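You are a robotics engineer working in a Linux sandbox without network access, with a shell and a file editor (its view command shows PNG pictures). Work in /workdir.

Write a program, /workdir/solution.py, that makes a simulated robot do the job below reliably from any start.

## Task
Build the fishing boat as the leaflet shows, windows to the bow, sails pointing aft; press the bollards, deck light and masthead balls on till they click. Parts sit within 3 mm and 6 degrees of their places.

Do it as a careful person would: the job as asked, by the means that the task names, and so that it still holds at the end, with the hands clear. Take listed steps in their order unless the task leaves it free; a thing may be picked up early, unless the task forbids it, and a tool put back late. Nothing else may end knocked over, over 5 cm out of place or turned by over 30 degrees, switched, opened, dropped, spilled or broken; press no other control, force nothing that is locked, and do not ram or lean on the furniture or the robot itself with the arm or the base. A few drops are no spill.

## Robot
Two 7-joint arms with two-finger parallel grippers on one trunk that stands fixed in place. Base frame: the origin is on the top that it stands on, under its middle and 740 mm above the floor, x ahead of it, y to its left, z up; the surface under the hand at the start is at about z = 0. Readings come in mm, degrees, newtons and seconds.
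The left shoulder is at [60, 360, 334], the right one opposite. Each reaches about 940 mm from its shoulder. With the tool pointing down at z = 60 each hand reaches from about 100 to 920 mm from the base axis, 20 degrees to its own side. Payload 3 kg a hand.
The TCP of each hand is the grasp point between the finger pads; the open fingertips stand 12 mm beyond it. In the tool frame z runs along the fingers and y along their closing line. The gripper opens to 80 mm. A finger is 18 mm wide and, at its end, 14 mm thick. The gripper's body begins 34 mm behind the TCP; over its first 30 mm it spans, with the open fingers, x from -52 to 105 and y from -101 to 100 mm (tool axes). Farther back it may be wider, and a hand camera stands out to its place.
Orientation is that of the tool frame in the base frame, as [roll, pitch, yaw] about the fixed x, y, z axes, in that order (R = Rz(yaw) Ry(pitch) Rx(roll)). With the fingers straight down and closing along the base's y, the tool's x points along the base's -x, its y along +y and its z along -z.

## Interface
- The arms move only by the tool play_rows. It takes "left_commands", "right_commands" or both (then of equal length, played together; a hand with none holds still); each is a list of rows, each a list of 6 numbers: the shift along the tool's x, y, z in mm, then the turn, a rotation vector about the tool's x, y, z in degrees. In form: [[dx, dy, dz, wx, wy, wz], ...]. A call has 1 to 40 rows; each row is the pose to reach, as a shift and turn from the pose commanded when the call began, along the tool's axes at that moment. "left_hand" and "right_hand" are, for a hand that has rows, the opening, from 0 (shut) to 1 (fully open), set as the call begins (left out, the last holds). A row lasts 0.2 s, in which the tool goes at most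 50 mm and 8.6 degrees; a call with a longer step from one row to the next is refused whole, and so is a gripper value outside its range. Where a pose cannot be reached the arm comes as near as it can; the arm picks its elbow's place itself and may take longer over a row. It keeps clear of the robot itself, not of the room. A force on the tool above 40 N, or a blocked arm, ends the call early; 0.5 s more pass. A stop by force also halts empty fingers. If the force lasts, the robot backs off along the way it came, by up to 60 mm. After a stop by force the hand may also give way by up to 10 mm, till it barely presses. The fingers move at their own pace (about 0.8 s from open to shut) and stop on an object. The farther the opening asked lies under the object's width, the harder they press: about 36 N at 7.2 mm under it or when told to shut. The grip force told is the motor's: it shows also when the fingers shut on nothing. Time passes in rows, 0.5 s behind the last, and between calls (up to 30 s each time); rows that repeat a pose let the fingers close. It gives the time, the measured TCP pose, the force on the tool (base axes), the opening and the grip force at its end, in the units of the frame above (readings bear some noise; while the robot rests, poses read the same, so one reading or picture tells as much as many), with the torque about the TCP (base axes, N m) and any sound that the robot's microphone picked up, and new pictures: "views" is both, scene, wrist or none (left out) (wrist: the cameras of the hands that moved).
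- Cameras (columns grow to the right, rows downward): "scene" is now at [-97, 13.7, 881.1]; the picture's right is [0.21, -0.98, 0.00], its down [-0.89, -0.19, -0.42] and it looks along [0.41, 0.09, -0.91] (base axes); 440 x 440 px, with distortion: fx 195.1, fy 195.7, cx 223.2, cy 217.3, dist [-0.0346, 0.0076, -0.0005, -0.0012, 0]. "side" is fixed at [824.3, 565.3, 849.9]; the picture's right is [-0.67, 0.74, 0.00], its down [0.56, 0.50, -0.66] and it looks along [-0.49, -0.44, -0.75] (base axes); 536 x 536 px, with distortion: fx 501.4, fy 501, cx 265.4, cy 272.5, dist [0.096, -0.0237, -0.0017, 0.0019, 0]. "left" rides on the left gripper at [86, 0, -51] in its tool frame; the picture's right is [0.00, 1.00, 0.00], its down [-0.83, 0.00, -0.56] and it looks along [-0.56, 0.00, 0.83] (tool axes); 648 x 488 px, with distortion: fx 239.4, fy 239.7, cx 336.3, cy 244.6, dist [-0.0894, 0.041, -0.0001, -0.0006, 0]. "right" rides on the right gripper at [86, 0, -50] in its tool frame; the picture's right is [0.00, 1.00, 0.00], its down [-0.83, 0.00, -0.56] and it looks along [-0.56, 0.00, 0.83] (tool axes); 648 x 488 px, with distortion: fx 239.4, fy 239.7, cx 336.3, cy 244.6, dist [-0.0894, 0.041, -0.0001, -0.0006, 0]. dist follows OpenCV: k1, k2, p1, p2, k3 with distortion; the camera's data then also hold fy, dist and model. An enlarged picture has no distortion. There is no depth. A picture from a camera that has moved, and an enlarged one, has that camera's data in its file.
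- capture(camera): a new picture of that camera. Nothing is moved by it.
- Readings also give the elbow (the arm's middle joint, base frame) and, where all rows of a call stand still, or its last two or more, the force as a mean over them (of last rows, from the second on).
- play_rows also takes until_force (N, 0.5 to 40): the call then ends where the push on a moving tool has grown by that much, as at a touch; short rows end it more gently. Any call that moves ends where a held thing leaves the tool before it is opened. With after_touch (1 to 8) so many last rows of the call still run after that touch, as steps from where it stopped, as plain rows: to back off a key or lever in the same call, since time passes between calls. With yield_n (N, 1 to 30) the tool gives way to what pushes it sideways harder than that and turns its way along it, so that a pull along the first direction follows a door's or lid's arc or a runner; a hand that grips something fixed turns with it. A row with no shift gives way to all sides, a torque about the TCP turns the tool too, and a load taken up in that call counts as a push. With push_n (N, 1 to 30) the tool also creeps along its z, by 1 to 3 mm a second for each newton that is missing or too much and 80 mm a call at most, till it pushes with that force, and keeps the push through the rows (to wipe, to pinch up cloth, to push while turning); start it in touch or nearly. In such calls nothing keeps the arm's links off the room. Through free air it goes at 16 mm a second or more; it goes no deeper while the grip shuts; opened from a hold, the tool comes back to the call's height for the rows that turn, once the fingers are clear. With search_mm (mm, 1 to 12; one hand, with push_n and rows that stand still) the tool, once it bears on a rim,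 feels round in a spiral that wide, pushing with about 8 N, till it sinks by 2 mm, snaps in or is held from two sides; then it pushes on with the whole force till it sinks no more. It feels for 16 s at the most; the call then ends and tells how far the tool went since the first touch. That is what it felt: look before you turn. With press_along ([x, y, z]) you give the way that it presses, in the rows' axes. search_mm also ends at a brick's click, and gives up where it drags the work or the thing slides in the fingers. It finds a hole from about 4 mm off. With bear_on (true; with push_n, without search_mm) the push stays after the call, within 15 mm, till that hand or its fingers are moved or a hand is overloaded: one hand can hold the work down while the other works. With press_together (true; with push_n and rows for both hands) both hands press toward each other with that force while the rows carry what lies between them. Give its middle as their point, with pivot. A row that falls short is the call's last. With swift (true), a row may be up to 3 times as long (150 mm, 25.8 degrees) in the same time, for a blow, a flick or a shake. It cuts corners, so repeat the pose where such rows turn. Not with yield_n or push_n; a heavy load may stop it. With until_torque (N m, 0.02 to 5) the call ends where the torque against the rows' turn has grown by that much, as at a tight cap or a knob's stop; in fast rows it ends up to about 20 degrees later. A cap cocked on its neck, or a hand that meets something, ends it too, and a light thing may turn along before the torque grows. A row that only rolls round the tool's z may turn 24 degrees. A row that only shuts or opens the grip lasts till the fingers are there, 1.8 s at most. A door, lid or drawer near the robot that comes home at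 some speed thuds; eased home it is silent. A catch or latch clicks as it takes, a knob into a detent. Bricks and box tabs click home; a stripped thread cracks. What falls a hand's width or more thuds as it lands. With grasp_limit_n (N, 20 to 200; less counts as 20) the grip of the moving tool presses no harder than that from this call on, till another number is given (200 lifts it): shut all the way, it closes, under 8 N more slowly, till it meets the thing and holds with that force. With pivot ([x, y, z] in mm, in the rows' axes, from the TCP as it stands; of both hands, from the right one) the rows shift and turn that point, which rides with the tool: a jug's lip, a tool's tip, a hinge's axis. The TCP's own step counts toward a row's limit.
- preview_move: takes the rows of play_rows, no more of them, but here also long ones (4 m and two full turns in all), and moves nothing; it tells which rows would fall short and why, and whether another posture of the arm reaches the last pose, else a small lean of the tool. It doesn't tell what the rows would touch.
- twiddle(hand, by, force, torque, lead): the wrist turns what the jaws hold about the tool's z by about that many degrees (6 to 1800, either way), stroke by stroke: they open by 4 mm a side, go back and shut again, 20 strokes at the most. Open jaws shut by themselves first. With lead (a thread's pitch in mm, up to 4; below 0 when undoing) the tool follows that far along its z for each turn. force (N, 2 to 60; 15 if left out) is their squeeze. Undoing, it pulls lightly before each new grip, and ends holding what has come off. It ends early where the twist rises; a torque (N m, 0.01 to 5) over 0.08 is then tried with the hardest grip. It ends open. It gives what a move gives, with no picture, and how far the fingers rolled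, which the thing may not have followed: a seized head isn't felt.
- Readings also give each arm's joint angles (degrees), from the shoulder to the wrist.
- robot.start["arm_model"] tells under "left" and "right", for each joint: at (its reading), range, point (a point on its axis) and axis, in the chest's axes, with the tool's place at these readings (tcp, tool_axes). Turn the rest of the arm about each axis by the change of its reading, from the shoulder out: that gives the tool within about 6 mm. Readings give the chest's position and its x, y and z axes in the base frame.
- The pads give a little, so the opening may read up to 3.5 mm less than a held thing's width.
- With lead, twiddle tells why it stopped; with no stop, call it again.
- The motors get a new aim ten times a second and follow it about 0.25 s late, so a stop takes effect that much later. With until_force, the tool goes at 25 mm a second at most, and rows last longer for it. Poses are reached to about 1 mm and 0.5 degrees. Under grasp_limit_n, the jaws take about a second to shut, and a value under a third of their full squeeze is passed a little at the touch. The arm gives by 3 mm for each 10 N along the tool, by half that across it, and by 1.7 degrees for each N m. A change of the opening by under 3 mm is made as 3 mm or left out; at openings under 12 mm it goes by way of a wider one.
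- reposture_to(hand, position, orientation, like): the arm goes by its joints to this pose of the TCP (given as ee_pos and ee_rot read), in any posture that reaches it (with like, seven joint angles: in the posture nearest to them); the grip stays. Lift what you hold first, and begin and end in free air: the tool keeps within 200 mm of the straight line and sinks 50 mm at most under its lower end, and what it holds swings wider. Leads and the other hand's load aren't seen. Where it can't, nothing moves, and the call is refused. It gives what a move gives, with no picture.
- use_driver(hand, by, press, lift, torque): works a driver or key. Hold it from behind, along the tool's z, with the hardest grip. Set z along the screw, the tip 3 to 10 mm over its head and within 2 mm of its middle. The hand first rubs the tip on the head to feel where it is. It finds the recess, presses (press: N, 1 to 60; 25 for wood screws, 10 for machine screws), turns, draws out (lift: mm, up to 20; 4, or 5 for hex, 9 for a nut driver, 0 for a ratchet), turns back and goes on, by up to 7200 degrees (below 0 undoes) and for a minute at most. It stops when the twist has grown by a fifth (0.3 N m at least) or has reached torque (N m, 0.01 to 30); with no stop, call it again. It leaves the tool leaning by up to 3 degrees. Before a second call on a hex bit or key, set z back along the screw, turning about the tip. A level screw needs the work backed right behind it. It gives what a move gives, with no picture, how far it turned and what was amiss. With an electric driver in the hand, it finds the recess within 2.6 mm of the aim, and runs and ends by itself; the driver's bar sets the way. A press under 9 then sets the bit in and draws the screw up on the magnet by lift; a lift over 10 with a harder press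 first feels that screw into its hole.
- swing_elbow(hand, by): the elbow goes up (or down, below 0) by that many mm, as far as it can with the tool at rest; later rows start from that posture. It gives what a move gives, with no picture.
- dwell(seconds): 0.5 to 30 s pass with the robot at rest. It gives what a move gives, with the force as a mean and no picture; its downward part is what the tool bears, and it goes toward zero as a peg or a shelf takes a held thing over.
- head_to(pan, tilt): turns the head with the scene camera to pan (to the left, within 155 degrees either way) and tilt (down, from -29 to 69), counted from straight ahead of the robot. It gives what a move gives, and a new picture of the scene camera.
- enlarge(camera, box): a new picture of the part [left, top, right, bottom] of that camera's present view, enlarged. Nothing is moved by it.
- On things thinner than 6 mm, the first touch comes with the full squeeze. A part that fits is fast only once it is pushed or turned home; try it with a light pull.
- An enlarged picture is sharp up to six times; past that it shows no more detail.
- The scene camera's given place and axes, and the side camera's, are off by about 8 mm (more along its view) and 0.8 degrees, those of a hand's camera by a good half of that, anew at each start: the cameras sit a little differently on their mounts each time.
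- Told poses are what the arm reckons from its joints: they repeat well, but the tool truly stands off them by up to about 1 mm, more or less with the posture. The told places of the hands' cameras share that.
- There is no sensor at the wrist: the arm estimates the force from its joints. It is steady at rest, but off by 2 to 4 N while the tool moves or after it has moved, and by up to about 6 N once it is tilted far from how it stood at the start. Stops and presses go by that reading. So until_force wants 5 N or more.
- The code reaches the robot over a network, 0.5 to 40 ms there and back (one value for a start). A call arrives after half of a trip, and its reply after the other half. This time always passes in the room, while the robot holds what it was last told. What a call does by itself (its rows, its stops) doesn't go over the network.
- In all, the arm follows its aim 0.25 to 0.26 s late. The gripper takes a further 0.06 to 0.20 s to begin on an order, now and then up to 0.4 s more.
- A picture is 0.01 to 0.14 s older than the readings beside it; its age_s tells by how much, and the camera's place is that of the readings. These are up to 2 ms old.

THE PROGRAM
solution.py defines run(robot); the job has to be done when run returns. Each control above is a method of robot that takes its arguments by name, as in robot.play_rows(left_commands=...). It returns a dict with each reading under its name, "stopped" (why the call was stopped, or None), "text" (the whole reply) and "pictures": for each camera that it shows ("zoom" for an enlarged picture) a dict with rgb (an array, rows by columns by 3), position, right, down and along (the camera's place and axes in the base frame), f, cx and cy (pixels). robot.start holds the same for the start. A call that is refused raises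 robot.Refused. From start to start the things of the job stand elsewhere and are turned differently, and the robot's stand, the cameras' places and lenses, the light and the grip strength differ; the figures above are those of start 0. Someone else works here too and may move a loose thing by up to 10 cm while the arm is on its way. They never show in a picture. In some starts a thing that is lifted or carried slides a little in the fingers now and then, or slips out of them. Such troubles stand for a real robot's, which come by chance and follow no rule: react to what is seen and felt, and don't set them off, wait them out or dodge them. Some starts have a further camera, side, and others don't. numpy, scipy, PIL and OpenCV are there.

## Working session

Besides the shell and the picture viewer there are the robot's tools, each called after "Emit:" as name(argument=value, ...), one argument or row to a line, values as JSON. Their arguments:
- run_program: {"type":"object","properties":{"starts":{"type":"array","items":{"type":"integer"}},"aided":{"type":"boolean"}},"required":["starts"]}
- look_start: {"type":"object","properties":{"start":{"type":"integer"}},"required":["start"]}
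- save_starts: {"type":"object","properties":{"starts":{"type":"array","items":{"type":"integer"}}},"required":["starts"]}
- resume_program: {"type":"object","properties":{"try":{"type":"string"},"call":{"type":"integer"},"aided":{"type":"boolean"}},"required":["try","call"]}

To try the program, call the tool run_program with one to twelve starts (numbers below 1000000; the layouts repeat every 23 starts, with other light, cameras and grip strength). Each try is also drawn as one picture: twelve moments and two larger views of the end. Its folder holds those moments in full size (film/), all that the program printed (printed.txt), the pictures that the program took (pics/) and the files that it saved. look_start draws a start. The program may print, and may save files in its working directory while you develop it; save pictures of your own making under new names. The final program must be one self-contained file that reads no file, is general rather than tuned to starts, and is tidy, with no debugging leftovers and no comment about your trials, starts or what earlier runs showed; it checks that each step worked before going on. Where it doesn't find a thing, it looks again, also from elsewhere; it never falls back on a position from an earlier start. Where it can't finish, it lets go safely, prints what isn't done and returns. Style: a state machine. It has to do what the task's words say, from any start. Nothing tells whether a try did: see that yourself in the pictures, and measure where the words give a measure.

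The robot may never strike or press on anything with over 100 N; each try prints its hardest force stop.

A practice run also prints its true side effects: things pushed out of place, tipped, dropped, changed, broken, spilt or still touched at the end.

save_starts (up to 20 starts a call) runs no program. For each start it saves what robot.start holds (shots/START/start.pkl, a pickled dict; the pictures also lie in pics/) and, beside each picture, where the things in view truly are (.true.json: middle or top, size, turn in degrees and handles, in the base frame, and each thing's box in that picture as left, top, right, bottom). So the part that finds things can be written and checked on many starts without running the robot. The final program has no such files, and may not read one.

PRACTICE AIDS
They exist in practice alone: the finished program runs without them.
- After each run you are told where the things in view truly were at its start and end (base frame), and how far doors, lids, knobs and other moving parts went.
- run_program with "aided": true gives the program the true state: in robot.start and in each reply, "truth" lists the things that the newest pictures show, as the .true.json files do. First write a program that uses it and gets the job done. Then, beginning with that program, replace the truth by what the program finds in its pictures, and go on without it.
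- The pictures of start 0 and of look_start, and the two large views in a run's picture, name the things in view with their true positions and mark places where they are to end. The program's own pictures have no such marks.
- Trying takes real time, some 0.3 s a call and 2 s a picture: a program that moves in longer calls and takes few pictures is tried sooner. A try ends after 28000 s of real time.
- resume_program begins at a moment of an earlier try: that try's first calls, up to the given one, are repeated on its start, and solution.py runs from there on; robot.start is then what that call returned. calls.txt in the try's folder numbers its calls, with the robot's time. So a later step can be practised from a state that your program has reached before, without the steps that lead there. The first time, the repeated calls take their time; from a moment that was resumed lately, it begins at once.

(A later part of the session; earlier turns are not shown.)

Emit:
run_program(
  starts=[1034,1035,1036,1037,1038,1039,1040,1041,1042,1043,1044],
)

```text
start 1034: the program ran to its end; ended at 927 s after 693 calls; force stops 0; side effects: none; picture: runs/053_start1034/film.png
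truly, at the start (base frame, mm): boat hull middle [170.0, -77.0, 68.0], turned -74.0 degrees; deckhouse middle [252.0, -377.0, 13.0], turned 10.0 degrees; wheelhouse middle [102.0, -562.0, 16.0], turned -66.0 degrees; cabin roof middle [422.0, -417.0, 8.0], turned -26.0 degrees; red side lamp middle [307.0, -107.0, 9.0], turned 53.0 degrees; green side lamp middle [379.0, 32.0, 9.0], turned 27.0 degrees; smokestack middle [314.0, -500.0, 23.0], turned -139.0 degrees; teal fish load middle [461.0, -294.0, 12.0], turned -94.0 degrees; orange fish load middle [531.0, -365.0, 12.0], turned 147.0 degrees; winch drum middle [367.0, -12.0, 11.0], turned 152.0 degrees; mast middle [456.0, 174.0, 82.0], turned -94.0 degrees; orange sail middle [389.0, 214.0, 54.0], turned -94.0 degrees; mast middle [466.0, 323.0, 82.0], turned -94.0 degrees; white sail middle [396.0, 318.0, 48.0], turned -94.0 degrees; mast collar middle [131.0, 208.0, 8.0], turned 38.0 degrees; deck light middle [235.0, -533.0, 8.0], turned 133.0 degrees
truly, at the end (base frame, mm): boat hull middle [172.0, -37.0, 68.0], turned -54.0 degrees; deckhouse middle [134.0, 18.0, 75.0], turned -54.0 degrees; wheelhouse middle [147.0, -1.0, 104.0], turned -55.0 degrees; cabin roof middle [147.0, -1.0, 128.0], turned 126.0 degrees; red side lamp middle [164.0, 11.0, 137.0], turned 73.0 degrees; green side lamp middle [131.0, -13.0, 137.0], turned 108.0 degrees; smokestack middle [119.0, 37.0, 111.0], turned -104.0 degrees; teal fish load middle [179.0, -47.0, 74.0], turned -54.0 degrees; orange fish load middle [201.0, -78.0, 74.0], turned -54.0 degrees; winch drum middle [253.0, -150.0, 73.0], turned 112.0 degrees; mast middle [230.0, -118.0, 132.0], turned -158.0 degrees; orange sail middle [210.0, -88.0, 143.0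], turned -55.0 degrees; mast middle [92.0, 75.0, 132.0], turned 46.0 degrees; white sail middle [78.0, 95.0, 133.0], turned -54.0 degrees; mast collar middle [231.0, -119.0, 94.0], turned 73.0 degrees; deck light middle [147.0, -1.0, 139.0], turned 50.0 degrees

start 1035: the program ran to its end; ended at 851 s after 645 calls; force stops 0; side effects: none; picture: runs/053_start1035/film.png
truly, at the start (base frame, mm): boat hull middle [285.0, 39.0, 68.0], turned -90.0 degrees; deckhouse middle [132.0, -169.0, 13.0], turned -37.0 degrees; wheelhouse middle [432.0, -172.0, 16.0], turned -67.0 degrees; cabin roof middle [278.0, -305.0, 8.0], turned -59.0 degrees; red side lamp middle [362.0, 593.0, 9.0], turned -5.0 degrees; green side lamp middle [371.0, 528.0, 9.0], turned -174.0 degrees; smokestack middle [400.0, -322.0, 23.0], turned 97.0 degrees; teal fish load middle [105.0, -67.0, 12.0], turned -122.0 degrees; orange fish load middle [537.0, -184.0, 12.0], turned 130.0 degrees; winch drum middle [486.0, 61.0, 11.0], turned 165.0 degrees; mast middle [474.0, 205.0, 82.0], turned -88.0 degrees; orange sail middle [403.0, 239.0, 54.0], turned -88.0 degrees; mast middle [469.0, 355.0, 82.0], turned -88.0 degrees; white sail middle [399.0, 342.0, 48.0], turned -88.0 degrees; mast collar middle [390.0, 415.0, 8.0], turned -80.0 degrees; deck light middle [410.0, -95.0, 8.0], turned 17.0 degrees
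truly, at the end (base frame, mm): boat hull middle [285.0, 39.0, 68.0], turned -90.0 degrees; deckhouse middle [285.0, 107.0, 75.0], turned -90.0 degrees; wheelhouse middle [285.0, 84.0, 104.0], turned -91.0 degrees; cabin roof middle [285.0, 83.0, 128.0], turned -89.0 degrees; red side lamp middle [306.0, 84.0, 137.0], turned 85.0 degrees; green side lamp middle [265.0, 83.0, 137.0], turned 126.0 degrees; smokestack middle [285.0, 130.0, 111.0], turned 104.0 degrees; teal fish load middle [285.0, 27.0, 74.0], turned -90.0 degrees; orange fish load middle [284.0, -11.0, 74.0], turned 91.0 degrees; winch drum middle [285.0, -100.0, 73.0], turned 120.0 degrees; mast middle [286.0, -60.0, 132.0], turned -94.0 degrees; orange sail middle [286.0, -24.0, 143.0], turned -90.0 degrees; mast middle [285.0, 177.0, 132.0], turned -121.0 degrees; white sail middle [286.0, 201.0, 133.0], turned -91.0 degrees; mast collar middle [285.0, -61.0, 94.0], turned -169.0 degrees; deck light middle [285.0, 83.0, 139.0], turned -2.0 degrees

start 1036: the program ran to its end; ended at 815 s after 640 calls; force stops 0; side effects: none; picture: runs/053_start1036/film.png
truly, at the start (base frame, mm): boat hull middle [330.0, 69.0, 68.0], turned 89.0 degrees; deckhouse middle [82.0, -149.0, 13.0], turned 102.0 degrees; wheelhouse middle [243.0, -348.0, 16.0], turned 153.0 degrees; cabin roof middle [130.0, 91.0, 8.0], turned -104.0 degrees; red side lamp middle [494.0, 340.0, 9.0], turned 6.0 degrees; green side lamp middle [539.0, 441.0, 9.0], turned -77.0 degrees; smokestack middle [441.0, -44.0, 23.0], turned -34.0 degrees; teal fish load middle [455.0, -293.0, 12.0], turned 68.0 degrees; orange fish load middle [494.0, 33.0, 12.0], turned 107.0 degrees; winch drum middle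 [375.0, -221.0, 11.0], turned 99.0 degrees; mast middle [436.0, 346.0, 82.0], turned -89.0 degrees; orange sail middle [366.0, 381.0, 54.0], turned -89.0 degrees; mast middle [434.0, 496.0, 82.0], turned -89.0 degrees; white sail middle [364.0, 485.0, 48.0], turned -89.0 degrees; mast collar middle [472.0, 247.0, 8.0], turned 25.0 degrees; deck light middle [445.0, -214.0, 8.0], turned -63.0 degrees
truly, at the end (base frame, mm): boat hull middle [330.0, 69.0, 68.0], turned 89.0 degrees; deckhouse middle [329.0, 1.0, 75.0], turned -91.0 degrees; wheelhouse middle [329.0, 25.0, 104.0], turned 89.0 degrees; cabin roof middle [329.0, 24.0, 128.0], turned 88.0 degrees; red side lamp middle [308.0, 25.0, 137.0], turned -57.0 degrees; green side lamp middle [349.0, 23.0, 137.0], turned -168.0 degrees; smokestack middle [329.0, -23.0, 111.0], turned 0.0 degrees; teal fish load middle [330.0, 80.0, 74.0], turned 89.0 degrees; orange fish load middle [331.0, 117.0, 74.0], turned 89.0 degrees; winch drum middle [332.0, 208.0, 73.0], turned 83.0 degrees; mast middle [332.0, 168.0, 132.0], turned -105.0 degrees; orange sail middle [332.0, 132.0, 143.0], turned 91.0 degrees; mast middle [328.0, -69.0, 132.0], turned -91.0 degrees; white sail middle [328.0, -94.0, 134.0], turned 91.0 degrees; mast collar middle [331.0, 169.0, 94.0], turned -9.0 degrees; deck light middle [329.0, 25.0, 139.0], turned 29.0 degrees

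start 1037: the program ran to its end; ended at 895 s after 652 calls; force stops 0; side effects: none; picture: runs/053_start1037/film.png
truly, at the start (base frame, mm): boat hull middle [282.0, 99.0, 68.0], turned -88.0 degrees; deckhouse middle [138.0, -198.0, 13.0], turned 69.0 degrees; wheelhouse middle [261.0, -379.0, 16.0], turned -7.0 degrees; cabin roof middle [148.0, -36.0, 8.0], turned 168.0 degrees; red side lamp middle [265.0, 487.0, 9.0], turned 96.0 degrees; green side lamp middle [289.0, 374.0, 9.0], turned -94.0 degrees; smokestack middle [506.0, -252.0, 23.0], turned 171.0 degrees; teal fish load middle [247.0, -154.0, 12.0], turned -38.0 degrees; orange fish load middle [393.0, -53.0, 12.0], turned -159.0 degrees; winch drum middle [414.0, 94.0, 11.0], turned -105.0 degrees; mast middle [430.0, 359.0, 82.0], turned -92.0 degrees; orange sail middle [361.0, 397.0, 54.0], turned -92.0 degrees; mast middle [435.0, 509.0, 82.0], turned -92.0 degrees; white sail middle [365.0, 501.0, 48.0], turned -92.0 degrees; mast collar middle [215.0, 336.0, 8.0], turned 19.0 degrees; deck light middle [245.0, -223.0, 8.0], turned 83.0 degrees
truly, at the end (base frame, mm): boat hull middle [282.0, 99.0, 68.0], turned -88.0 degrees; deckhouse middle [279.0, 166.0, 75.0], turned -87.0 degrees; wheelhouse middle [280.0, 144.0, 104.0], turned -88.0 degrees; cabin roof middle [280.0, 144.0, 128.0], turned 91.0 degrees; red side lamp middle [300.0, 144.0, 137.0], turned 52.0 degrees; green side lamp middle [259.0, 143.0, 137.0], turned -121.0 degrees; smokestack middle [278.0, 191.0, 111.0], turned 173.0 degrees; teal fish load middle [283.0, 87.0, 74.0], turned -88.0 degrees; orange fish load middle [285.0, 49.0, 74.0], turned 92.0 degrees; winch drum middle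 [288.0, -40.0, 73.0], turned -148.0 degrees; mast middle [285.0, 0.0, 132.0], turned -117.0 degrees; orange sail middle [284.0, 35.0, 143.0], turned -88.0 degrees; mast middle [276.0, 236.0, 132.0], turned -148.0 degrees; white sail middle [275.0, 260.0, 134.0], turned -87.0 degrees; mast collar middle [286.0, -2.0, 94.0], turned 84.0 degrees; deck light middle [280.0, 143.0, 139.0], turned 3.0 degrees

start 1038: the program ran to its end; ended at 1040 s after 694 calls; force stops 0; side effects: none; picture: runs/053_start1038/film.png
truly, at the start (base frame, mm): boat hull middle [288.0, 55.0, 68.0], turned -90.0 degrees; deckhouse middle [217.0, -316.0, 13.0], turned 109.0 degrees; wheelhouse middle [456.0, -49.0, 16.0], turned 26.0 degrees; cabin roof middle [95.0, -175.0, 8.0], turned -119.0 degrees; red side lamp middle [429.0, 352.0, 9.0], turned 16.0 degrees; green side lamp middle [176.0, 403.0, 9.0], turned -78.0 degrees; smokestack middle [450.0, -247.0, 23.0], turned 58.0 degrees; teal fish load middle [429.0, -143.0, 12.0], turned -3.0 degrees; orange fish load middle [408.0, 70.0, 12.0], turned 96.0 degrees; winch drum middle [278.0, -207.0, 11.0], turned -127.0 degrees; mast middle [363.0, 430.0, 82.0], turned -66.0 degrees; orange sail middle [284.0, 434.0, 54.0], turned -66.0 degrees; mast middle [301.0, 567.0, 82.0], turned -66.0 degrees; white sail middle [242.0, 528.0, 48.0], turned -66.0 degrees; mast collar middle [491.0, 255.0, 8.0], turned -74.0 degrees; deck light middle [81.0, 43.0, 8.0], turned -80.0 degrees
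truly, at the end (base frame, mm): boat hull middle [288.0, 55.0, 68.0], turned -89.0 degrees; deckhouse middle [287.0, 123.0, 75.0], turned -90.0 degrees; wheelhouse middle [287.0, 99.0, 104.0], turned -89.0 degrees; cabin roof middle [287.0, 99.0, 128.0], turned -89.0 degrees; red side lamp middle [308.0, 100.0, 137.0], turned -72.0 degrees; green side lamp middle [266.0, 98.0, 137.0], turned -12.0 degrees; smokestack middle [287.0, 146.0, 111.0], turned 135.0 degrees; teal fish load middle [287.0, 44.0, 74.0], turned 91.0 degrees; orange fish load middle [288.0, 6.0, 74.0], turned 90.0 degrees; winch drum middle [289.0, -85.0, 73.0], turned 158.0 degrees; mast middle [288.0, -45.0, 132.0], turned -107.0 degrees; orange sail middle [287.0, -9.0, 143.0], turned -88.0 degrees; mast middle [287.0, 192.0, 132.0], turned -149.0 degrees; white sail middle [286.0, 217.0, 134.0], turned -89.0 degrees; mast collar middle [288.0, -46.0, 94.0], turned -124.0 degrees; deck light middle [287.0, 99.0, 140.0], turned -165.0 degrees

start 1039: the program ran to its end; ended at 843 s after 636 calls; force stops 0; side effects: none; picture: runs/053_start1039/film.png
truly, at the start (base frame, mm): boat hull middle [223.0, 17.0, 68.0], turned -103.0 degrees; deckhouse middle [260.0, -296.0, 13.0], turned -148.0 degrees; wheelhouse middle [18.0, -147.0, 16.0], turned -131.0 degrees; cabin roof middle [421.0, -184.0, 8.0], turned -1.0 degrees; red side lamp middle [169.0, 243.0, 9.0], turned -1.0 degrees; green side lamp middle [288.0, 237.0, 9.0], turned 96.0 degrees; smokestack middle [374.0, -10.0, 23.0], turned 39.0 degrees; teal fish load middle [250.0, -388.0, 12.0], turned 104.0 degrees; orange fish load middle [494.0, -175.0, 12.0], turned 157.0 degrees; winch drum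 middle [398.0, -259.0, 11.0], turned -18.0 degrees; mast middle [448.0, 264.0, 82.0], turned -94.0 degrees; orange sail middle [380.0, 304.0, 54.0], turned -94.0 degrees; mast middle [458.0, 413.0, 82.0], turned -94.0 degrees; white sail middle [388.0, 408.0, 48.0], turned -94.0 degrees; deck light middle [166.0, -383.0, 8.0], turned -143.0 degrees; bollard middle [406.0, 30.0, 9.0], turned 0.0 degrees
truly, at the end (base frame, mm): boat hull middle [223.0, 17.0, 68.0], turned -103.0 degrees; deckhouse middle [239.0, 83.0, 75.0], turned -104.0 degrees; wheelhouse middle [234.0, 60.0, 104.0], turned -104.0 degrees; cabin roof middle [234.0, 60.0, 128.0], turned 75.0 degrees; red side lamp middle [253.0, 55.0, 137.0], turned 59.0 degrees; green side lamp middle [214.0, 66.0, 137.0], turned 26.0 degrees; smokestack middle [244.0, 106.0, 111.0], turned 42.0 degrees; teal fish load middle [220.0, 5.0, 74.0], turned 77.0 degrees; orange fish load middle [212.0, -31.0, 74.0], turned -104.0 degrees; winch drum middle [191.0, -119.0, 73.0], turned -90.0 degrees; mast middle [199.0, -80.0, 132.0], turned 14.0 degrees; orange sail middle [207.0, -46.0, 144.0], turned -103.0 degrees; mast middle [255.0, 151.0, 132.0], turned -147.0 degrees; white sail middle [261.0, 175.0, 134.0], turned -104.0 degrees; mast collar middle [199.0, -81.0, 94.0], turned -130.0 degrees; deck light middle [233.0, 60.0, 139.0], turned -113.0 degrees

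start 1040: the program ran to its end; ended at 952 s after 692 calls; force stops 0; side effects: none; picture: runs/053_start1040/film.png
truly, at the start (base frame, mm): boat hull middle [304.0, 110.0, 68.0], turned -93.0 degrees; deckhouse middle [130.0, -29.0, 13.0], turned -3.0 degrees; wheelhouse middle [405.0, -197.0, 16.0], turned -21.0 degrees; cabin roof middle [419.0, -394.0, 8.0], turned 33.0 degrees; red side lamp middle [644.0, 331.0, 9.0], turned 0.0 degrees; smokestack middle [506.0, -307.0, 23.0], turned 29.0 degrees; teal fish load middle [420.0, 49.0, 12.0], turned -123.0 degrees; orange fish load middle [131.0, -169.0, 12.0], turned 93.0 degrees; winch drum middle [148.0, 84.0, 11.0], turned 167.0 degrees; mast middle [363.0, 383.0, 82.0], turned -94.0 degrees; orange sail middle [295.0, 424.0, 54.0], turned -94.0 degrees; mast middle [373.0, 533.0, 82.0], turned -94.0 degrees; white sail middle [303.0, 528.0, 48.0], turned -94.0 degrees; mast collar middle [521.0, 353.0, 8.0], turned 143.0 degrees; deck light middle [270.0, -122.0, 8.0], turned 99.0 degrees; bollard middle [444.0, 156.0, 9.0], turned -4.0 degrees
truly, at the end (base frame, mm): boat hull middle [304.0, 110.0, 68.0], turned -93.0 degrees; deckhouse middle [308.0, 178.0, 75.0], turned 87.0 degrees; wheelhouse middle [307.0, 154.0, 104.0], turned -93.0 degrees; cabin roof middle [306.0, 154.0, 128.0], turned 87.0 degrees; red side lamp middle [327.0, 153.0, 137.0], turned -93.0 degrees; green side lamp middle [286.0, 156.0, 137.0], turned -47.0 degrees; smokestack middle [309.0, 201.0, 111.0], turned 101.0 degrees; teal fish load middle [304.0, 99.0, 74.0], turned -92.0 degrees; orange fish load middle [301.0, 61.0, 74.0], turned 87.0 degrees; winch drum middle [298.0, -29.0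, 73.0], turned 74.0 degrees; mast middle [299.0, 10.0, 132.0], turned -124.0 degrees; orange sail middle [300.0, 45.0, 144.0], turned -92.0 degrees; mast middle [311.0, 248.0, 132.0], turned -122.0 degrees; white sail middle [311.0, 272.0, 134.0], turned -89.0 degrees; mast collar middle [299.0, 9.0, 94.0], turned 131.0 degrees; deck light middle [307.0, 154.0, 139.0], turned -48.0 degrees

start 1041: the program ran to its end; ended at 1004 s after 723 calls; force stops 0; side effects: none; picture: runs/053_start1041/film.png
truly, at the start (base frame, mm): boat hull middle [287.0, 90.0, 68.0], turned -90.0 degrees; deckhouse middle [254.0, -197.0, 13.0], turned 1.0 degrees; wheelhouse middle [412.0, -202.0, 16.0], turned 171.0 degrees; cabin roof middle [46.0, -187.0, 8.0], turned -123.0 degrees; red side lamp middle [456.0, 266.0, 9.0], turned 133.0 degrees; green side lamp middle [190.0, 363.0, 9.0], turned 37.0 degrees; smokestack middle [461.0, -358.0, 23.0], turned -77.0 degrees; teal fish load middle [151.0, -91.0, 12.0], turned -122.0 degrees; orange fish load middle [479.0, -227.0, 12.0], turned -25.0 degrees; winch drum middle [161.0, 6.0, 11.0], turned 101.0 degrees; mast middle [442.0, 375.0, 82.0], turned -97.0 degrees; orange sail middle [377.0, 419.0, 54.0], turned -97.0 degrees; mast middle [460.0, 524.0, 82.0], turned -97.0 degrees; white sail middle [390.0, 522.0, 48.0], turned -97.0 degrees; mast collar middle [298.0, 448.0, 8.0], turned 40.0 degrees; deck light middle [259.0, -399.0, 8.0], turned -132.0 degrees
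truly, at the end (base frame, mm): boat hull middle [287.0, 90.0, 68.0], turned -90.0 degrees; deckhouse middle [287.0, 157.0, 75.0], turned -90.0 degrees; wheelhouse middle [287.0, 134.0, 104.0], turned -89.0 degrees; cabin roof middle [287.0, 133.0, 128.0], turned -90.0 degrees; red side lamp middle [308.0, 134.0, 137.0], turned 164.0 degrees; green side lamp middle [267.0, 134.0, 137.0], turned 90.0 degrees; smokestack middle [286.0, 181.0, 111.0], turned 28.0 degrees; teal fish load middle [288.0, 78.0, 74.0], turned -90.0 degrees; orange fish load middle [288.0, 41.0, 74.0], turned -90.0 degrees; winch drum middle [288.0, -49.0, 73.0], turned 117.0 degrees; mast middle [287.0, -9.0, 132.0], turned -152.0 degrees; orange sail middle [287.0, 26.0, 143.0], turned -89.0 degrees; mast middle [287.0, 227.0, 132.0], turned -152.0 degrees; white sail middle [287.0, 252.0, 133.0], turned -90.0 degrees; mast collar middle [288.0, -11.0, 94.0], turned 145.0 degrees; deck light middle [287.0, 134.0, 139.0], turned -16.0 degrees

start 1042: the program ran to its end; ended at 930 s after 669 calls; force stops 0; side effects: none; picture: runs/053_start1042/film.png
truly, at the start (base frame, mm): boat hull middle [285.0, 40.0, 68.0], turned -90.0 degrees; deckhouse middle [150.0, -214.0, 13.0], turned 20.0 degrees; wheelhouse middle [97.0, -18.0, 16.0], turned 168.0 degrees; cabin roof middle [283.0, -199.0, 8.0], turned 127.0 degrees; red side lamp middle [172.0, 104.0, 9.0], turned 11.0 degrees; green side lamp middle [156.0, 272.0, 9.0], turned -146.0 degrees; smokestack middle [379.0, -442.0, 23.0], turned -139.0 degrees; teal fish load middle [463.0, -261.0, 12.0], turned -27.0 degrees; orange fish load middle [345.0, -301.0, 12.0], turned 32.0 degrees; winch drum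 middle [287.0, -291.0, 11.0], turned -14.0 degrees; mast middle [316.0, 334.0, 82.0], turned -104.0 degrees; orange sail middle [257.0, 386.0, 54.0], turned -104.0 degrees; mast middle [352.0, 480.0, 82.0], turned -104.0 degrees; white sail middle [282.0, 487.0, 48.0], turned -104.0 degrees; mast collar middle [534.0, 451.0, 8.0], turned 110.0 degrees; deck light middle [412.0, -13.0, 8.0], turned 101.0 degrees
truly, at the end (base frame, mm): boat hull middle [285.0, 39.0, 68.0], turned -90.0 degrees; deckhouse middle [285.0, 107.0, 75.0], turned -90.0 degrees; wheelhouse middle [285.0, 84.0, 104.0], turned -90.0 degrees; cabin roof middle [285.0, 83.0, 128.0], turned -90.0 degrees; red side lamp middle [305.0, 83.0, 137.0], turned 11.0 degrees; green side lamp middle [264.0, 83.0, 137.0], turned 165.0 degrees; smokestack middle [285.0, 130.0, 111.0], turned -124.0 degrees; teal fish load middle [285.0, 27.0, 74.0], turned 90.0 degrees; orange fish load middle [285.0, -10.0, 74.0], turned -90.0 degrees; winch drum middle [285.0, -100.0, 73.0], turned -59.0 degrees; mast middle [285.0, -60.0, 132.0], turned -64.0 degrees; orange sail middle [284.0, -24.0, 143.0], turned -90.0 degrees; mast middle [285.0, 176.0, 132.0], turned -165.0 degrees; white sail middle [285.0, 200.0, 134.0], turned -90.0 degrees; mast collar middle [285.0, -61.0, 94.0], turned 20.0 degrees; deck light middle [285.0, 83.0, 139.0], turned 15.0 degrees

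start 1043: the program ran to its end; ended at 972 s after 718 calls; force stops 0; side effects: none; picture: runs/053_start1043/film.png
truly, at the start (base frame, mm): boat hull middle [274.0, 70.0, 68.0], turned -87.0 degrees; deckhouse middle [309.0, -411.0, 13.0], turned 129.0 degrees; wheelhouse middle [72.0, -192.0, 16.0], turned 157.0 degrees; cabin roof middle [477.0, -67.0, 8.0], turned -123.0 degrees; red side lamp middle [498.0, 372.0, 9.0], turned 109.0 degrees; green side lamp middle [284.0, 375.0, 9.0], turned -95.0 degrees; smokestack middle [449.0, -243.0, 23.0], turned -73.0 degrees; teal fish load middle [165.0, 25.0, 12.0], turned 133.0 degrees; orange fish load middle [476.0, 117.0, 12.0], turned 156.0 degrees; winch drum middle [311.0, -288.0, 11.0], turned -143.0 degrees; mast middle [415.0, 360.0, 82.0], turned -90.0 degrees; orange sail middle [345.0, 396.0, 54.0], turned -90.0 degrees; mast middle [415.0, 510.0, 82.0], turned -90.0 degrees; white sail middle [345.0, 500.0, 48.0], turned -90.0 degrees; mast collar middle [77.0, 488.0, 8.0], turned 151.0 degrees; deck light middle [468.0, -327.0, 8.0], turned 87.0 degrees
truly, at the end (base frame, mm): boat hull middle [274.0, 70.0, 68.0], turned -87.0 degrees; deckhouse middle [270.0, 138.0, 75.0], turned -87.0 degrees; wheelhouse middle [271.0, 115.0, 104.0], turned -87.0 degrees; cabin roof middle [272.0, 114.0, 128.0], turned -87.0 degrees; red side lamp middle [292.0, 116.0, 137.0], turned 97.0 degrees; green side lamp middle [251.0, 113.0, 137.0], turned -123.0 degrees; smokestack middle [269.0, 161.0, 111.0], turned -55.0 degrees; teal fish load middle [273.0, 59.0, 74.0], turned 93.0 degrees; orange fish load middle [276.0, 21.0, 74.0], turned -88.0 degrees; winch drum middle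 [281.0, -69.0, 73.0], turned -125.0 degrees; mast middle [279.0, -29.0, 132.0], turned -163.0 degrees; orange sail middle [276.0, 6.0, 143.0], turned -85.0 degrees; mast middle [267.0, 208.0, 132.0], turned -162.0 degrees; white sail middle [265.0, 232.0, 133.0], turned -86.0 degrees; mast collar middle [279.0, -31.0, 94.0], turned 113.0 degrees; deck light middle [272.0, 114.0, 139.0], turned 3.0 degrees

start 1044: the program ran to its end; ended at 995 s after 674 calls; force stops 0; side effects: none; picture: runs/053_start1044/film.png
truly, at the start (base frame, mm): boat hull middle [272.0, 96.0, 68.0], turned -88.0 degrees; deckhouse middle [323.0, -319.0, 13.0], turned 134.0 degrees; wheelhouse middle [41.0, -188.0, 16.0], turned -138.0 degrees; cabin roof middle [280.0, -149.0, 8.0], turned 18.0 degrees; red side lamp middle [514.0, 158.0, 9.0], turned -64.0 degrees; green side lamp middle [265.0, 398.0, 9.0], turned -100.0 degrees; smokestack middle [375.0, -156.0, 23.0], turned 108.0 degrees; teal fish load middle [465.0, -163.0, 12.0], turned 118.0 degrees; orange fish load middle [563.0, -292.0, 12.0], turned 23.0 degrees; winch drum middle [144.0, -209.0, 11.0], turned 142.0 degrees; mast middle [415.0, 346.0, 82.0], turned -88.0 degrees; orange sail middle [343.0, 379.0, 54.0], turned -88.0 degrees; mast middle [408.0, 496.0, 82.0], turned -88.0 degrees; white sail middle [339.0, 483.0, 48.0], turned -88.0 degrees; mast collar middle [171.0, 358.0, 8.0], turned -156.0 degrees; deck light middle [465.0, 156.0, 8.0], turned 172.0 degrees
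truly, at the end (base frame, mm): boat hull middle [268.0, 61.0, 68.0], turned -89.0 degrees; deckhouse middle [267.0, 128.0, 75.0], turned -89.0 degrees; wheelhouse middle [268.0, 104.0, 104.0], turned -89.0 degrees; cabin roof middle [267.0, 105.0, 128.0], turned 91.0 degrees; red side lamp middle [287.0, 106.0, 137.0], turned -63.0 degrees; green side lamp middle [246.0, 105.0, 137.0], turned -68.0 degrees; smokestack middle [266.0, 151.0, 111.0], turned 170.0 degrees; teal fish load middle [269.0, 49.0, 74.0], turned 90.0 degrees; orange fish load middle [270.0, 7.0, 78.0], turned 90.0 degrees; winch drum middle [272.0, -79.0, 73.0], turned -145.0 degrees; mast middle [271.0, -39.0, 132.0], turned -61.0 degrees; orange sail middle [270.0, -3.0, 143.0], turned -88.0 degrees; mast middle [265.0, 198.0, 132.0], turned -165.0 degrees; white sail middle [263.0, 223.0, 134.0], turned -87.0 degrees; mast collar middle [271.0, -40.0, 94.0], turned -78.0 degrees; deck light middle [267.0, 105.0, 140.0], turned 2.0 degrees
```

```bash
cd /workdir && for s in 1034 1035 1036 1037 1038 1039 1040 1041 1042 1043 1044; do echo "== $s: $(cat runs/053_start$s/printed.txt)"; done; ls runs/053_start1044; sed -n 1,12p runs/053_start1044/calls.txt | cut -c1-250; ls src; wc -l src/*
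```

```text
== 1034: 
== 1035: 
== 1036: 
== 1037: 
== 1038: 
== 1039: 
== 1040: 
== 1041: 
== 1042: 
== 1043: 
== 1044: 
calls.txt
film
film.png
pics
printed.txt
solution.py
1 1.9 s reposture_to
2 4.3 s reposture_to
3 5.7 s reposture_to
4 7.5 s reposture_to
5 7.6 s enlarge
6 11.2 s reposture_to
7 12.3 s reposture_to
8 12.4 s capture
9 12.5 s enlarge
10 15.0 s reposture_to
11 15.0 s capture
12 15.1 s enlarge
a_geometry.py
b_shapes.py
c_vision.py
d_kit.py
e_arm.py
f_world.py
g_plan.py
h_hand.py
head.py
i_scout.py
j_builder.py
   104 src/a_geometry.py
   151 src/b_shapes.py
   256 src/c_vision.py
   224 src/d_kit.py
   173 src/e_arm.py
   261 src/f_world.py
   468 src/g_plan.py
   237 src/h_hand.py
    22 src/head.py
   628 src/i_scout.py
   613 src/j_builder.py
  3137 total
```

```bash
cd /workdir && cat src/j_builder.py | sed -n 1,520p
```

```text
# ---------------------------------------------------------------- the job

MID_LOOK = 35.0         # an empty hand takes a second look this high over its grip
LAST_LOOK = 3.0         # a held part gets a last look this high over its peg
TRIAL_PRESS, GENTLE_PRESS, FIRM_PRESS = 9.0, 15.0, 29.0     # N: on a rim, against rubbing, and to make a part click
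# Where to feel for a peg, from its measured place: along the camera's view, where that is least sure, and across.
FEELERS = ((0, 0), (1.7, 0), (-1.7, 0), (0, 1.7), (0, -1.7), (3.4, 0), (-3.4, 0), (0, 0))
LAMP_PLAY = 2.0         # how many degrees a lamp goes round the roof's post before it takes the roof along
TOLERANCES = (2.5, 3.5, 5.0)    # how proud (mm), how turned and how tipped (degrees) a fitted part may look
# Places under the hull's sides that don't show from above, each with the way to look from, in the hull's axes.
NOOKS = [((x, y * side, 10), (x / 250, side)) for x, y in ((-160, 25), (0, 58), (140, 20)) for side in (1, -1)]
ATTEMPTS = 40           # how often one step may look round, plan or recover


class State(enum.Enum):
    LOOK_ROUND = enum.auto()
    CALIBRATE = enum.auto()
    SEARCH = enum.auto()
    SURVEY = enum.auto()
    MAKE_ROOM = enum.auto()
    PLAN = enum.auto()
    APPROACH = enum.auto()
    TAKE = enum.auto()
    CARRY = enum.auto()
    SET_ASIDE = enum.auto()
    SIGHT = enum.auto()
    AIM = enum.auto()
    SET_ON = enum.auto()
    STRAIGHTEN = enum.auto()
    PRESS = enum.auto()
    LIFT_OFF = enum.auto()
    LET_GO = enum.auto()
    PUSH_HOME = enum.auto()
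    CHECK = enum.auto()
    RECOVER = enum.auto()
    PUT_DOWN = enum.auto()
    GIVE_UP = enum.auto()
    FINISH = enum.auto()
    DONE = enum.auto()


class Builder:
    """The state machine. Each state is a method that returns the next state."""

    def __init__(self, robot):
        self.world = World(robot.start)
        self.hands = {arm: Hand(robot, self.world, arm) for arm in self.world.arms}
        self.planner = Planner(self.world)
        self.scout = Scout(robot, self.world)
        self.scout.measure_table(self.scout.head_view(robot.start["pictures"]["scene"]), 250)
        self.uncalibrated = list(self.hands.values())
        self.todo = list(STEPS)
        self.put_off = set()        # the steps that there is no way to do till something else has been cleared away
        self.cramped = None         # the parts to be set aside ahead of their turn, with the tries left for each
        self.berth = None           # where the hull goes to make room for one of them; it is moved only once
        self.attempts = Counter()   # at each step, since the last one was done
        self.rounds = 0             # how often the head has looked round
        self.feelers = []           # the offsets that are left to try for its peg
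        self.setbacks = 0           # how often the held part's way had to be planned anew
        self.rejected = False       # the step's part is on the boat, but has to be taken and set on again
        self.pushes = 0             # how often the fingertips have pressed on it
        self.felt = False           # they have felt how high it stands
        self.trouble = None         # the latest thing that went wrong
        self.hints = []             # where lost parts may well be: (point, how far round it)
        self.overview = None        # the head's picture of the table
        self.unconfirmed = []       # the things that a hand's camera is still to look at
        self.nooks = []             # the places under the hull's sides that it is still to look into
        self.part = None            # the part in work
        self.transfer = None        # the plan for it
        self.hand = self.uncalibrated[0]        # the hand that carries it out
        self.views = []             # close views of the part before it is gripped
        self.seat = None            # where the part is to end, as last measured

    def run(self, state=State.LOOK_ROUND):
        while state is not State.DONE:
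            self.planner.picks_left = MOST_PICKS if state is State.PLAN else np.inf
            if state in (State.LOOK_ROUND, State.PLAN, State.RECOVER):
                self.attempts[self.step] += 1
                state = state if self.attempts[self.step] <= ATTEMPTS else State.GIVE_UP
            try:
                state = getattr(self, state.name.lower())()
            except Exception as trouble:        # whatever it is, the hands have to get clear
                self.trouble, state = trouble, State.RECOVER

    @property
    def step(self):
        """The leaflet's next step, passing over those that are put off and those that build on them."""
        free = (step for k, step in enumerate(self.todo) if step not in self.put_off
                and all(math.dist(step.seat[:2], under.seat[:2]) > 25 for under in self.todo[:k]))
        return next(free, self.todo[0])

    @property
    def target(self):
        return self.transfer.place.pose @ inverse(self.transfer.hold["grip"])

    def can_rest(self, hand, rest):
        return hand.stands_at(rest) or self.world.arm_room(hand.arm, rest, hand.arm.spheres, [hand.load])[0] > -LEEWAY

    def park(self, hand, rests=None):
        for rest in self.planner.rests(hand.arm) if rests is None else rests:
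            if self.can_rest(hand, rest):
                return hand.travel(rest)
        raise Blocked(f"no place to park the {hand.name} arm")

    def go(self, reach, idle):
        """Parks the other arm and travels to the reach, which is not tried again if that fails."""
        hand, other = self.hands[reach.arm], self.hands[self.world.other(reach.arm)]
        try:
            if not self.can_rest(other, idle):
                self.park(hand)
            self.park(other, [idle])
            hand.travel(reach.posture)
        except Blocked:
            self.world.refused[reach.arm].append(reach.posture)
            raise
        return hand

    def go_best(self, find_reach, hands=None):
        """Sends the hand with the cheapest reach there; returns that hand, or None if neither has a reach."""
        options = []
        for hand in hands or [hand for hand in self.hands.values() if not hand.load]:
            for idle in self.planner.idles(hand.arm):
                reach = find_reach(hand.arm, idle)
                if reach:
                    options.append((reach.cost + self.planner.parking(hand.arm, idle), reach, idle))
                    break
        return self.go(*min(options, key=lambda option: option[0])[1:]) if options else None

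    def go_and_look(self, point, distance, hands=None, **how):
        return self.go_best(lambda arm, idle: self.planner.viewpoint(arm, point, distance, idle=idle, **how), hands)

    def look_round(self):
        """With the arms out of the way, in another place each time, the head finds the hull, rack and leaflet."""
        self.rounds += 1
        for hand in self.hands.values():
            self.park(hand, np.roll(self.planner.rests(hand.arm), 3 - 3 * self.rounds, 0))
        self.overview = self.scout.head_zoom()
        if not self.scout.find_furniture(self.overview):
            raise Trouble("the hull, the rack or the leaflet is not to be seen")
        self.scout.measure_table(self.overview, 250)
        self.world.unknown = min(self.world.unknown, 110.0)
        self.unconfirmed = [self.world.rack]
        return State.CALIBRATE if self.uncalibrated else State.SEARCH

    def calibrate(self):
        """One hand learns how its camera sits, from three views of the hull."""
        hand, hull = self.uncalibrated[0], self.world.hull.pose
        middle = carry(hull, DECK * UP)
        hull_views, finger_views = [], []
        for side in ((-1, 0), (0.4, -hand.arm.side), (0.4, hand.arm.side)):
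            if self.go_and_look(middle, 240, [hand], slants=(20, 10), side=side, skip=[self.world.hull]):
                hull_views.append(self.scout.wide(hand))
                finger_views.append(hand.look(hand.pose[:3, 3], 62))
        hull = calibrate(hand, hull, hull_views, finger_views) if len(hull_views) > 1 else None
        if hull is None:
            raise Trouble(f"the {hand.name} camera's pictures of the hull don't agree")
        if len(self.uncalibrated) == len(self.hands):
            self.scout.realign(self.overview, hull)
        self.uncalibrated.remove(hand)
        self.scout.scan(hand)
        if self.uncalibrated:
            return State.CALIBRATE
        self.scout.note_bare(self.overview)
        return State.SEARCH

    def next_target(self):
        """The point of the table where a missing part is likeliest to be."""
        spots = [(point, 25.0) for point, radius in self.scout.spots(self.overview) if radius < 65 and not self.hints]
        target = self.scout.next_target([*self.hints, *spots, (self.world.hull.pose[:3, 3], 300.0)])
        if target is None:
            self.scout.start_over()
            self.scout.tumbled |= {part.kind for part in self.world.parts.values() if part.pose is None}
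            self.attempts[self.step] += ATTEMPTS // 4
            self.nooks = list(NOOKS)
            raise Trouble("a part is nowhere to be seen")
        return target

    def look_under_hull(self, nook, side):
        hull = self.world.hull.pose
        return self.go_and_look(carry(hull, nook), 220, slants=(40, 30, 50, 20), side=hull[:2, :2] @ side)

    def search(self):
        """Looks at one more piece of the table, till the rack has been seen from near by and every part is found."""
        if self.world.complete and not self.unconfirmed:
            if self.world.unknown:
                self.scout.map_clutter()
            self.hints, self.nooks = [], []
            return State.SURVEY if self.cramped is None else State.PLAN
        if self.nooks:
            hand = self.look_under_hull(*self.nooks.pop())
        else:
            hand = self.go_and_look(self.unconfirmed.pop().pose[:3, 3] if self.unconfirmed else self.next_target(), 350)
        if hand and not self.scout.scan(hand):
            return State.LOOK_ROUND
        return State.SEARCH

    def miss(self, part, point, reach):
        """Notes that a part has to be looked for round a point, and its new place surveyed."""
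        part.local = part.parent = self.cramped = None
        self.rejected, self.pushes, self.felt = False, 0, False
        self.scout.lost |= {step for step in self.todo if self.world.parts[step] is part}
        self.hints.append((point, reach))
        self.scout.start_over()
        return State.SEARCH

    def survey(self):
        """Finds the parts that the growing boat would box in, and whether the hull shuts one of them in already."""
        planner, parts, bare = self.planner, self.world.parts, self.scout.cells[self.scout.bare]
        steps = [step for step in self.todo if planner.boxed_in(self.todo, step, bare)]
        self.cramped = {parts[step]: 4 for step in steps}
        for step in steps if self.berth is None else ():
            if planner.stuck(self.todo, step, bare):
                self.berth = planner.better_berth(self.todo, parts[step], bare)
                return State.PLAN if self.berth is None else State.MAKE_ROOM
        return State.PLAN

    def make_room(self):
        """Slides the hull a little over the table, holding it by the rim of its hold."""
        hull, berth = self.world.hull, self.berth
        planned, self.cramped, self.berth = hull.pose, None, None
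        hand = self.go_best(self.planner.rim_grip)
        if hand:
            hand.release(RIM_OPENING)
            if not self.scout.scan(hand):
                return State.LOOK_ROUND
            hand.dive()
            if not hand.glide(hull.pose @ inverse(planned) @ raised(hand.pose, -APPROACH), 5, until_force=10):
                raise Blocked("the fingers didn't get round the rim of the hold")
            hand.play(STANDSTILL, 0)
            grip = inverse(hull.pose) @ hand.pose
            hand.glide(berth @ grip, 2, until_force=20)
            moved = hand.pose @ inverse(grip)
            hull.put(frame(moved[:3, 3] * [1, 1, 0], yaw_of(moved)))
            hull.evidence, self.unconfirmed = 0.0, [hull]
            hand.release(RIM_OPENING)
            hand.withdraw()
        self.berth = berth
        return State.SEARCH

    def next_transfer(self):
        """What brings the job on: saving a part from being boxed in, the step itself, or making the step possible."""
        planner, parts, bare = self.planner, self.world.parts, self.scout.cells[self.scout.bare]
        for step in self.todo[1:]:
            transfer = self.cramped.get(parts[step]) and planner.staging(self.todo, step, bare)
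            if transfer:
                self.cramped[parts[step]] -= 1
                return transfer
        part = parts[self.step]
        neighbours = [step for step in self.todo if parts[step].parent is None and parts[step] is not part
                      and gap(parts[step].pose, part.pose) < 150]
        clearings = filter(None, (planner.staging(self.todo, step, bare, twice=False) for step in neighbours))
        return (planner.fitting(self.step) or (part.parent is None and planner.staging(self.todo, self.step, bare))
                or min(clearings, key=lambda way: way.cost + gap(way.part.pose, part.pose) / 4, default=None))

    def plan(self):
        if self.hand.load:
            self.transfer.place = None
            self.setbacks += 1
            return State.CARRY
        if not self.world.complete:
            return State.SEARCH
        self.part = self.world.parts[self.step]
        if self.part.parent is self.world.hull and not self.rejected:
            return State.CHECK
        self.transfer = self.next_transfer()
        if not self.transfer:
            step = self.step
            if not any(self.world.refused.values()):
                self.put_off.add(step)
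            self.world.forget_refusals()
            self.unconfirmed = [self.world.parts[step]]
            self.attempts[step] += ATTEMPTS // 5
            raise Trouble(f"no way to bring the {step.name} to its place")
        self.part, self.hand = self.transfer.part, self.hands[self.transfer.pick.arm]
        return State.APPROACH

    def approach(self):
        """Goes to where the part is expected, and makes sure that it still lies there."""
        hand, part, transfer, hold = self.hand, self.part, self.transfer, self.transfer.hold
        planned = transfer.pick.pose @ inverse(hold["stance"])
        self.go(transfer.pick, transfer.idle)
        hand.release(hold["opening"])
        if not self.scout.scan(hand):
            return State.LOOK_ROUND
        if part.pose is not None and gap(part.pose, planned) > 15:
            return State.SEARCH
        view = part.pose is not None and self.scout.find_again(hand, part)
        if not view:
            return self.miss(part, planned[:3, 3], 100.0)
        found = aligned(part.kind, part.pose, planned)
        room = self.planner.hand_room((found @ hold["stance"])[None], APPROACH, hold["opening"], [part],
                                      lean=hold["lean"])[0]
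        if gap(found, planned) > 6 or angle(found, planned) > 8 or room <= -LEEWAY:
            return State.SEARCH
        part.put(found, part.parent)
        self.views = [view]
        return State.TAKE

    def take(self):
        """Comes down round the part in two stages, measuring it at each, then grips and lifts it."""
        hand, part, hold = self.hand, self.part, self.transfer.hold
        pose, parent, top = part.pose, part.parent, hand.pose[2, 3]
        hand.dive(hold["lean"])
        for height, pace in ((MID_LOOK, 12), (0.0, 5)):
            if not hand.glide(raised(pose @ hold["stance"], height, hold["lean"]), pace, until_force=10):
                self.world.refused[hand.arm].append(self.transfer.pick.posture)
                raise Blocked("the fingers didn't get round the part")
            self.views.append(self.scout.close_view(hand, part))
            pose = self.scout.triangulate(self.views, part, pose)
            if pose is None:
                raise Trouble("the part is not where it was")
        if not hand.grasp(part, pose, hold):
            hand.release(hold["opening"])
            self.world.refused[hand.arm].append(self.transfer.pick.posture)
            raise Trouble("the grip missed the part")
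        if not hand.withdraw(**({"until_force": 14} if parent else {})) and parent:
            hand.way_out = top
            hand.glide(pose @ hand.grip, 5, until_force=10)
            hand.let_go(hold["opening"], pose, parent)
            if part.kind.clicks:        # it is fast after all
                return self.tick_off()
            raise Blocked("the part didn't come free")
        self.setbacks = 0
        return State.CARRY

    def replan_place(self, choices):
        """Finds a new way to put the part down as it sits in the fingers, or else lets the table undo its sag."""
        hand, transfer = self.hand, self.transfer
        idles = [transfer.idle, *self.planner.idles(hand.arm)]
        for grip, targets in [*((hand.grip, targets) for targets in choices), (hand.first_grip, self.free_spots())]:
            transfer.hold["grip"] = grip
            for drop, idle in itertools.product((0, 2, 4), idles):
                place = self.planner.placing(hand.arm, self.part, transfer.hold, targets.raised(drop), idle)
                if place:
                    hand.grip, transfer.targets, transfer.place, transfer.idle = grip, targets.raised(drop), place, idle
                    return
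        self.world.forget_refusals()
        raise Blocked("no way to put the part down")

    def free_spots(self):
        return self.planner.free_spots(self.part, self.scout.cells[self.scout.bare])

    def carry(self):
        """Brings the held part over its target, and looks how it sits in the fingers.

        A part that has twice failed to go on is rather set aside, to be gripped anew.
        """
        transfer = self.transfer
        if transfer.place is None:
            seats, spots = self.planner.seats(self.step), self.free_spots()
            anew = self.setbacks > 1 and not self.step.racked
            self.replan_place([spots] if transfer.targets.aside else [spots, seats] if anew else [seats, spots])
        self.go(transfer.place, transfer.idle)
        if transfer.targets.aside and self.setbacks:
            return State.SET_ASIDE
        self.scout.measure_grip(self.hand)
        if self.has_slid():
            return State.PLAN
        self.feelers = list(FEELERS)
        return State.SET_ASIDE if transfer.targets.aside else State.SIGHT

    def has_slid(self):
        """Whether the part sits so differently in the fingers that the plan no longer holds."""
        transfer, grip, index = self.transfer, self.hand.grip, self.transfer.place.index
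        room = self.planner.hand_room((self.target @ grip)[None], transfer.targets.heights[index],
                                      transfer.hold["width"] + RELEASE_PLAY, [self.part])[0]
        return room <= -LEEWAY or gap(transfer.hold["grip"], grip) > 6 or angle(transfer.hold["grip"], grip) > 7

    def set_aside(self):
        """Lowers the part on to the table, to take it anew from there."""
        hand, part, transfer = self.hand, self.part, self.transfer
        hand.dive()
        hand.glide(shifted(self.target, 7 * UP) @ hand.grip, 5, until_force=8)
        hand.glide(shifted(self.target, -1 * UP) @ hand.grip, 1.5, until_force=6)
        if gap(part.pose, self.target) > 6:
            if self.setbacks:
                return State.PUT_DOWN
            raise Trouble("something lies where the part was to be set down")
        hand.let_go(transfer.hold["width"] + RELEASE_PLAY, transfer.targets.rests[transfer.place.index])
        if lean_of(part.pose) > 45:
            self.scout.tumbled.add(part.kind)
        self.cramped.pop(part, None)
        return State.PLAN

    def sight(self):
        """Measures the seat from above. The hand draws back from a masthead, which the held part would hide."""
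        hand = self.hand
        if self.step.on in (FORE_MAST, AFT_MAST):
            hand.glide(shifted(hand.pose, 25 * np.cross(hand.pose[:3, 1], UP)), 10, until_force=10)
        wide = self.scout.wide(hand)
        if self.scout.track(wide, self.world.hull) is False:
            return State.LOOK_ROUND
        self.seat = self.scout.measure_seat(hand, self.step, wide)
        if self.step.kind.swivels:
            self.seat = self.seat @ frame(yaw=50 * round(yaw_of(inverse(self.seat) @ self.target) / 50))
        hand.dive()
        return State.AIM

    def seated_tool(self, height):
        """The tool's pose with the held part that high over its seat."""
        return aligned(self.part.kind, self.seat, self.part.pose) @ frame(height * UP) @ self.hand.grip

    def height(self):
        """How high the held part is over its seat."""
        return (inverse(self.seat) @ self.part.pose)[2, 3]

    def last_height(self):
        """How high over its seat the held part is to be let go."""
        return max(self.target[2, 3] - self.seat[2, 3], 0) + 0.6

    def aim(self):
        """Brings the held part close over its peg, looking again at how it sits in the fingers."""
        hand, across = self.hand, self.hand.pose[:3, 1]
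        feeler = np.dot(self.feelers.pop(0), [np.cross(across, UP), across])
        for _ in range(3):
            if not hand.glide(shifted(self.seated_tool(self.step.slide + LAST_LOOK), feeler), 8, until_force=14):
                self.world.refused[hand.arm].append(self.transfer.place.posture)
                raise Blocked(f"something is in the way over the {self.step.name}'s place")
            self.scout.measure_grip(hand)
            if self.has_slid():
                hand.withdraw()
                return State.PLAN
            aimed = shifted(self.seated_tool(self.height()), feeler)
            if gap(hand.pose, aimed) < 0.7 and angle(hand.pose, aimed) < 1.5:
                break
        hand.tare()
        return State.PRESS if self.step.kind.clicks else State.SET_ON

    def sink(self, height, pace):
        """Goes down along the peg till the held part is that high over its seat, or meets something."""
        self.hand.glide(shifted(self.hand.pose, (height - self.height()) * self.seat[:3, 2]), pace, until_force=7)

    def bear_down(self, force, travel):
        """Presses on the held part, and looks whether it has given way in the fingers instead."""
        self.hand.press(force, travel)
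        if not self.hand.clicked:
            self.scout.measure_grip(self.hand, pressed=True)

    def lower(self, height, pace):
        """Brings the held part down to that height, pressing gently where it rubs; tells whether it got there."""
        for _ in range(4):
            self.sink(height, pace)
            stop = self.height()
            if stop > height + 1:
                self.bear_down(GENTLE_PRESS, min(stop - height, 5))
            if self.height() < height + 1 or self.height() > stop - 3:
                break
        return self.height() < height + 2.5

    def set_on(self):
        """Slides the part down its peg, slowly at first."""
        end = self.last_height()
        if self.lower(max(self.step.slide - 4.5, end), 1.5) and (self.lower(end, 2.5) or self.height() < end + 10):
            return State.STRAIGHTEN if self.step.on is CABIN_ROOF and abs(self.turn()) > 2 else State.LET_GO
        return State.LIFT_OFF

    def straighten(self):
        """Turns the roof back in the play of its post, by the lamp that is held on its peg."""
        roof, turn = self.world.parts[CABIN_ROOF], self.turn()
        straight = roof.pose @ frame(yaw=-turn)
        goal = straight @ frame(yaw=-LAMP_PLAY * np.sign(turn)) @ inverse(roof.pose) @ self.seat
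        self.hand.glide(shifted(self.hand.pose, (goal - self.part.pose)[:3, 3] * [1, 1, 0]), 1, until_force=7)
        roof.put(straight, roof.parent)
        self.seat = self.world.seat(self.step)
        return State.LET_GO

    def press(self):
        """Presses the held part on: lightly till it is past the rim of its peg, and only then firmly."""
        self.sink(self.last_height() + 1, 1.5)
        for force, depth in ((TRIAL_PRESS if self.feelers else FIRM_PRESS, 2.5), (FIRM_PRESS, 4)):
            self.bear_down(force, self.height() + 0.6)
            if self.hand.clicked:
                break
            if self.height() > self.step.slide - depth:
                return State.LIFT_OFF
        return State.LET_GO

    def lift_off(self):
        """The part has met the rim of its peg: lifts it, to try a little to the side."""
        self.hand.withdraw()
        if not self.feelers:
            raise Trouble(f"the {self.step.name} doesn't go on")
        return State.SIGHT

    def let_go(self):
        seat = aligned(self.part.kind, self.seat, self.world.hull.pose)
        self.rejected, self.pushes, self.felt = False, 0, False
        self.hand.let_go(self.transfer.hold["width"] + RELEASE_PLAY, seat, self.world.hull)
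        return State.CHECK

    def push_home(self):
        """Presses the part on with the shut fingertips, which also feel how high it stands."""
        part = self.part
        self.pushes += 1
        hand = self.go_best(lambda arm, idle: self.planner.prod(arm, part, idle))
        if hand:
            self.hand = hand
            hand.release(0)
            self.scout.track(self.scout.wide(hand), self.world.hull)
            hand.dive()
            hand.clicked = False
            top, tip = part.shape.high * UP, FINGERTIP * UP
            hand.grope(shifted(hand.pose, carry(part.pose, top + 5 * UP) - carry(hand.pose, tip)), 5, 8)
            hand.tare()
            hand.press(FIRM_PRESS if part.kind.clicks else GENTLE_PRESS, 12 + max(self.faults()[0], 0))
            if part.kind.clicks:
                part.put(shifted(part.pose, (carry(hand.pose, tip) - carry(part.pose, top)) * UP), self.world.hull)
                self.felt = True
            hand.withdraw()
        return State.CHECK

    def turn(self):
        """By how much the step's part is turned from its seat; for a side lamp, the roof that carries it."""
        part = self.world.parts[CABIN_ROOF] if self.step.on is CABIN_ROOF else self.part
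        return part.kind.period and wrap(yaw_of(part.local), part.kind.period)

    def faults(self):
        """How far the step's part stands proud of its seat, and by how much it is turned and tipped."""
        return np.array([self.part.local[2, 3] - self.step.seat[2], abs(self.turn()), lean_of(self.part.local)])
```

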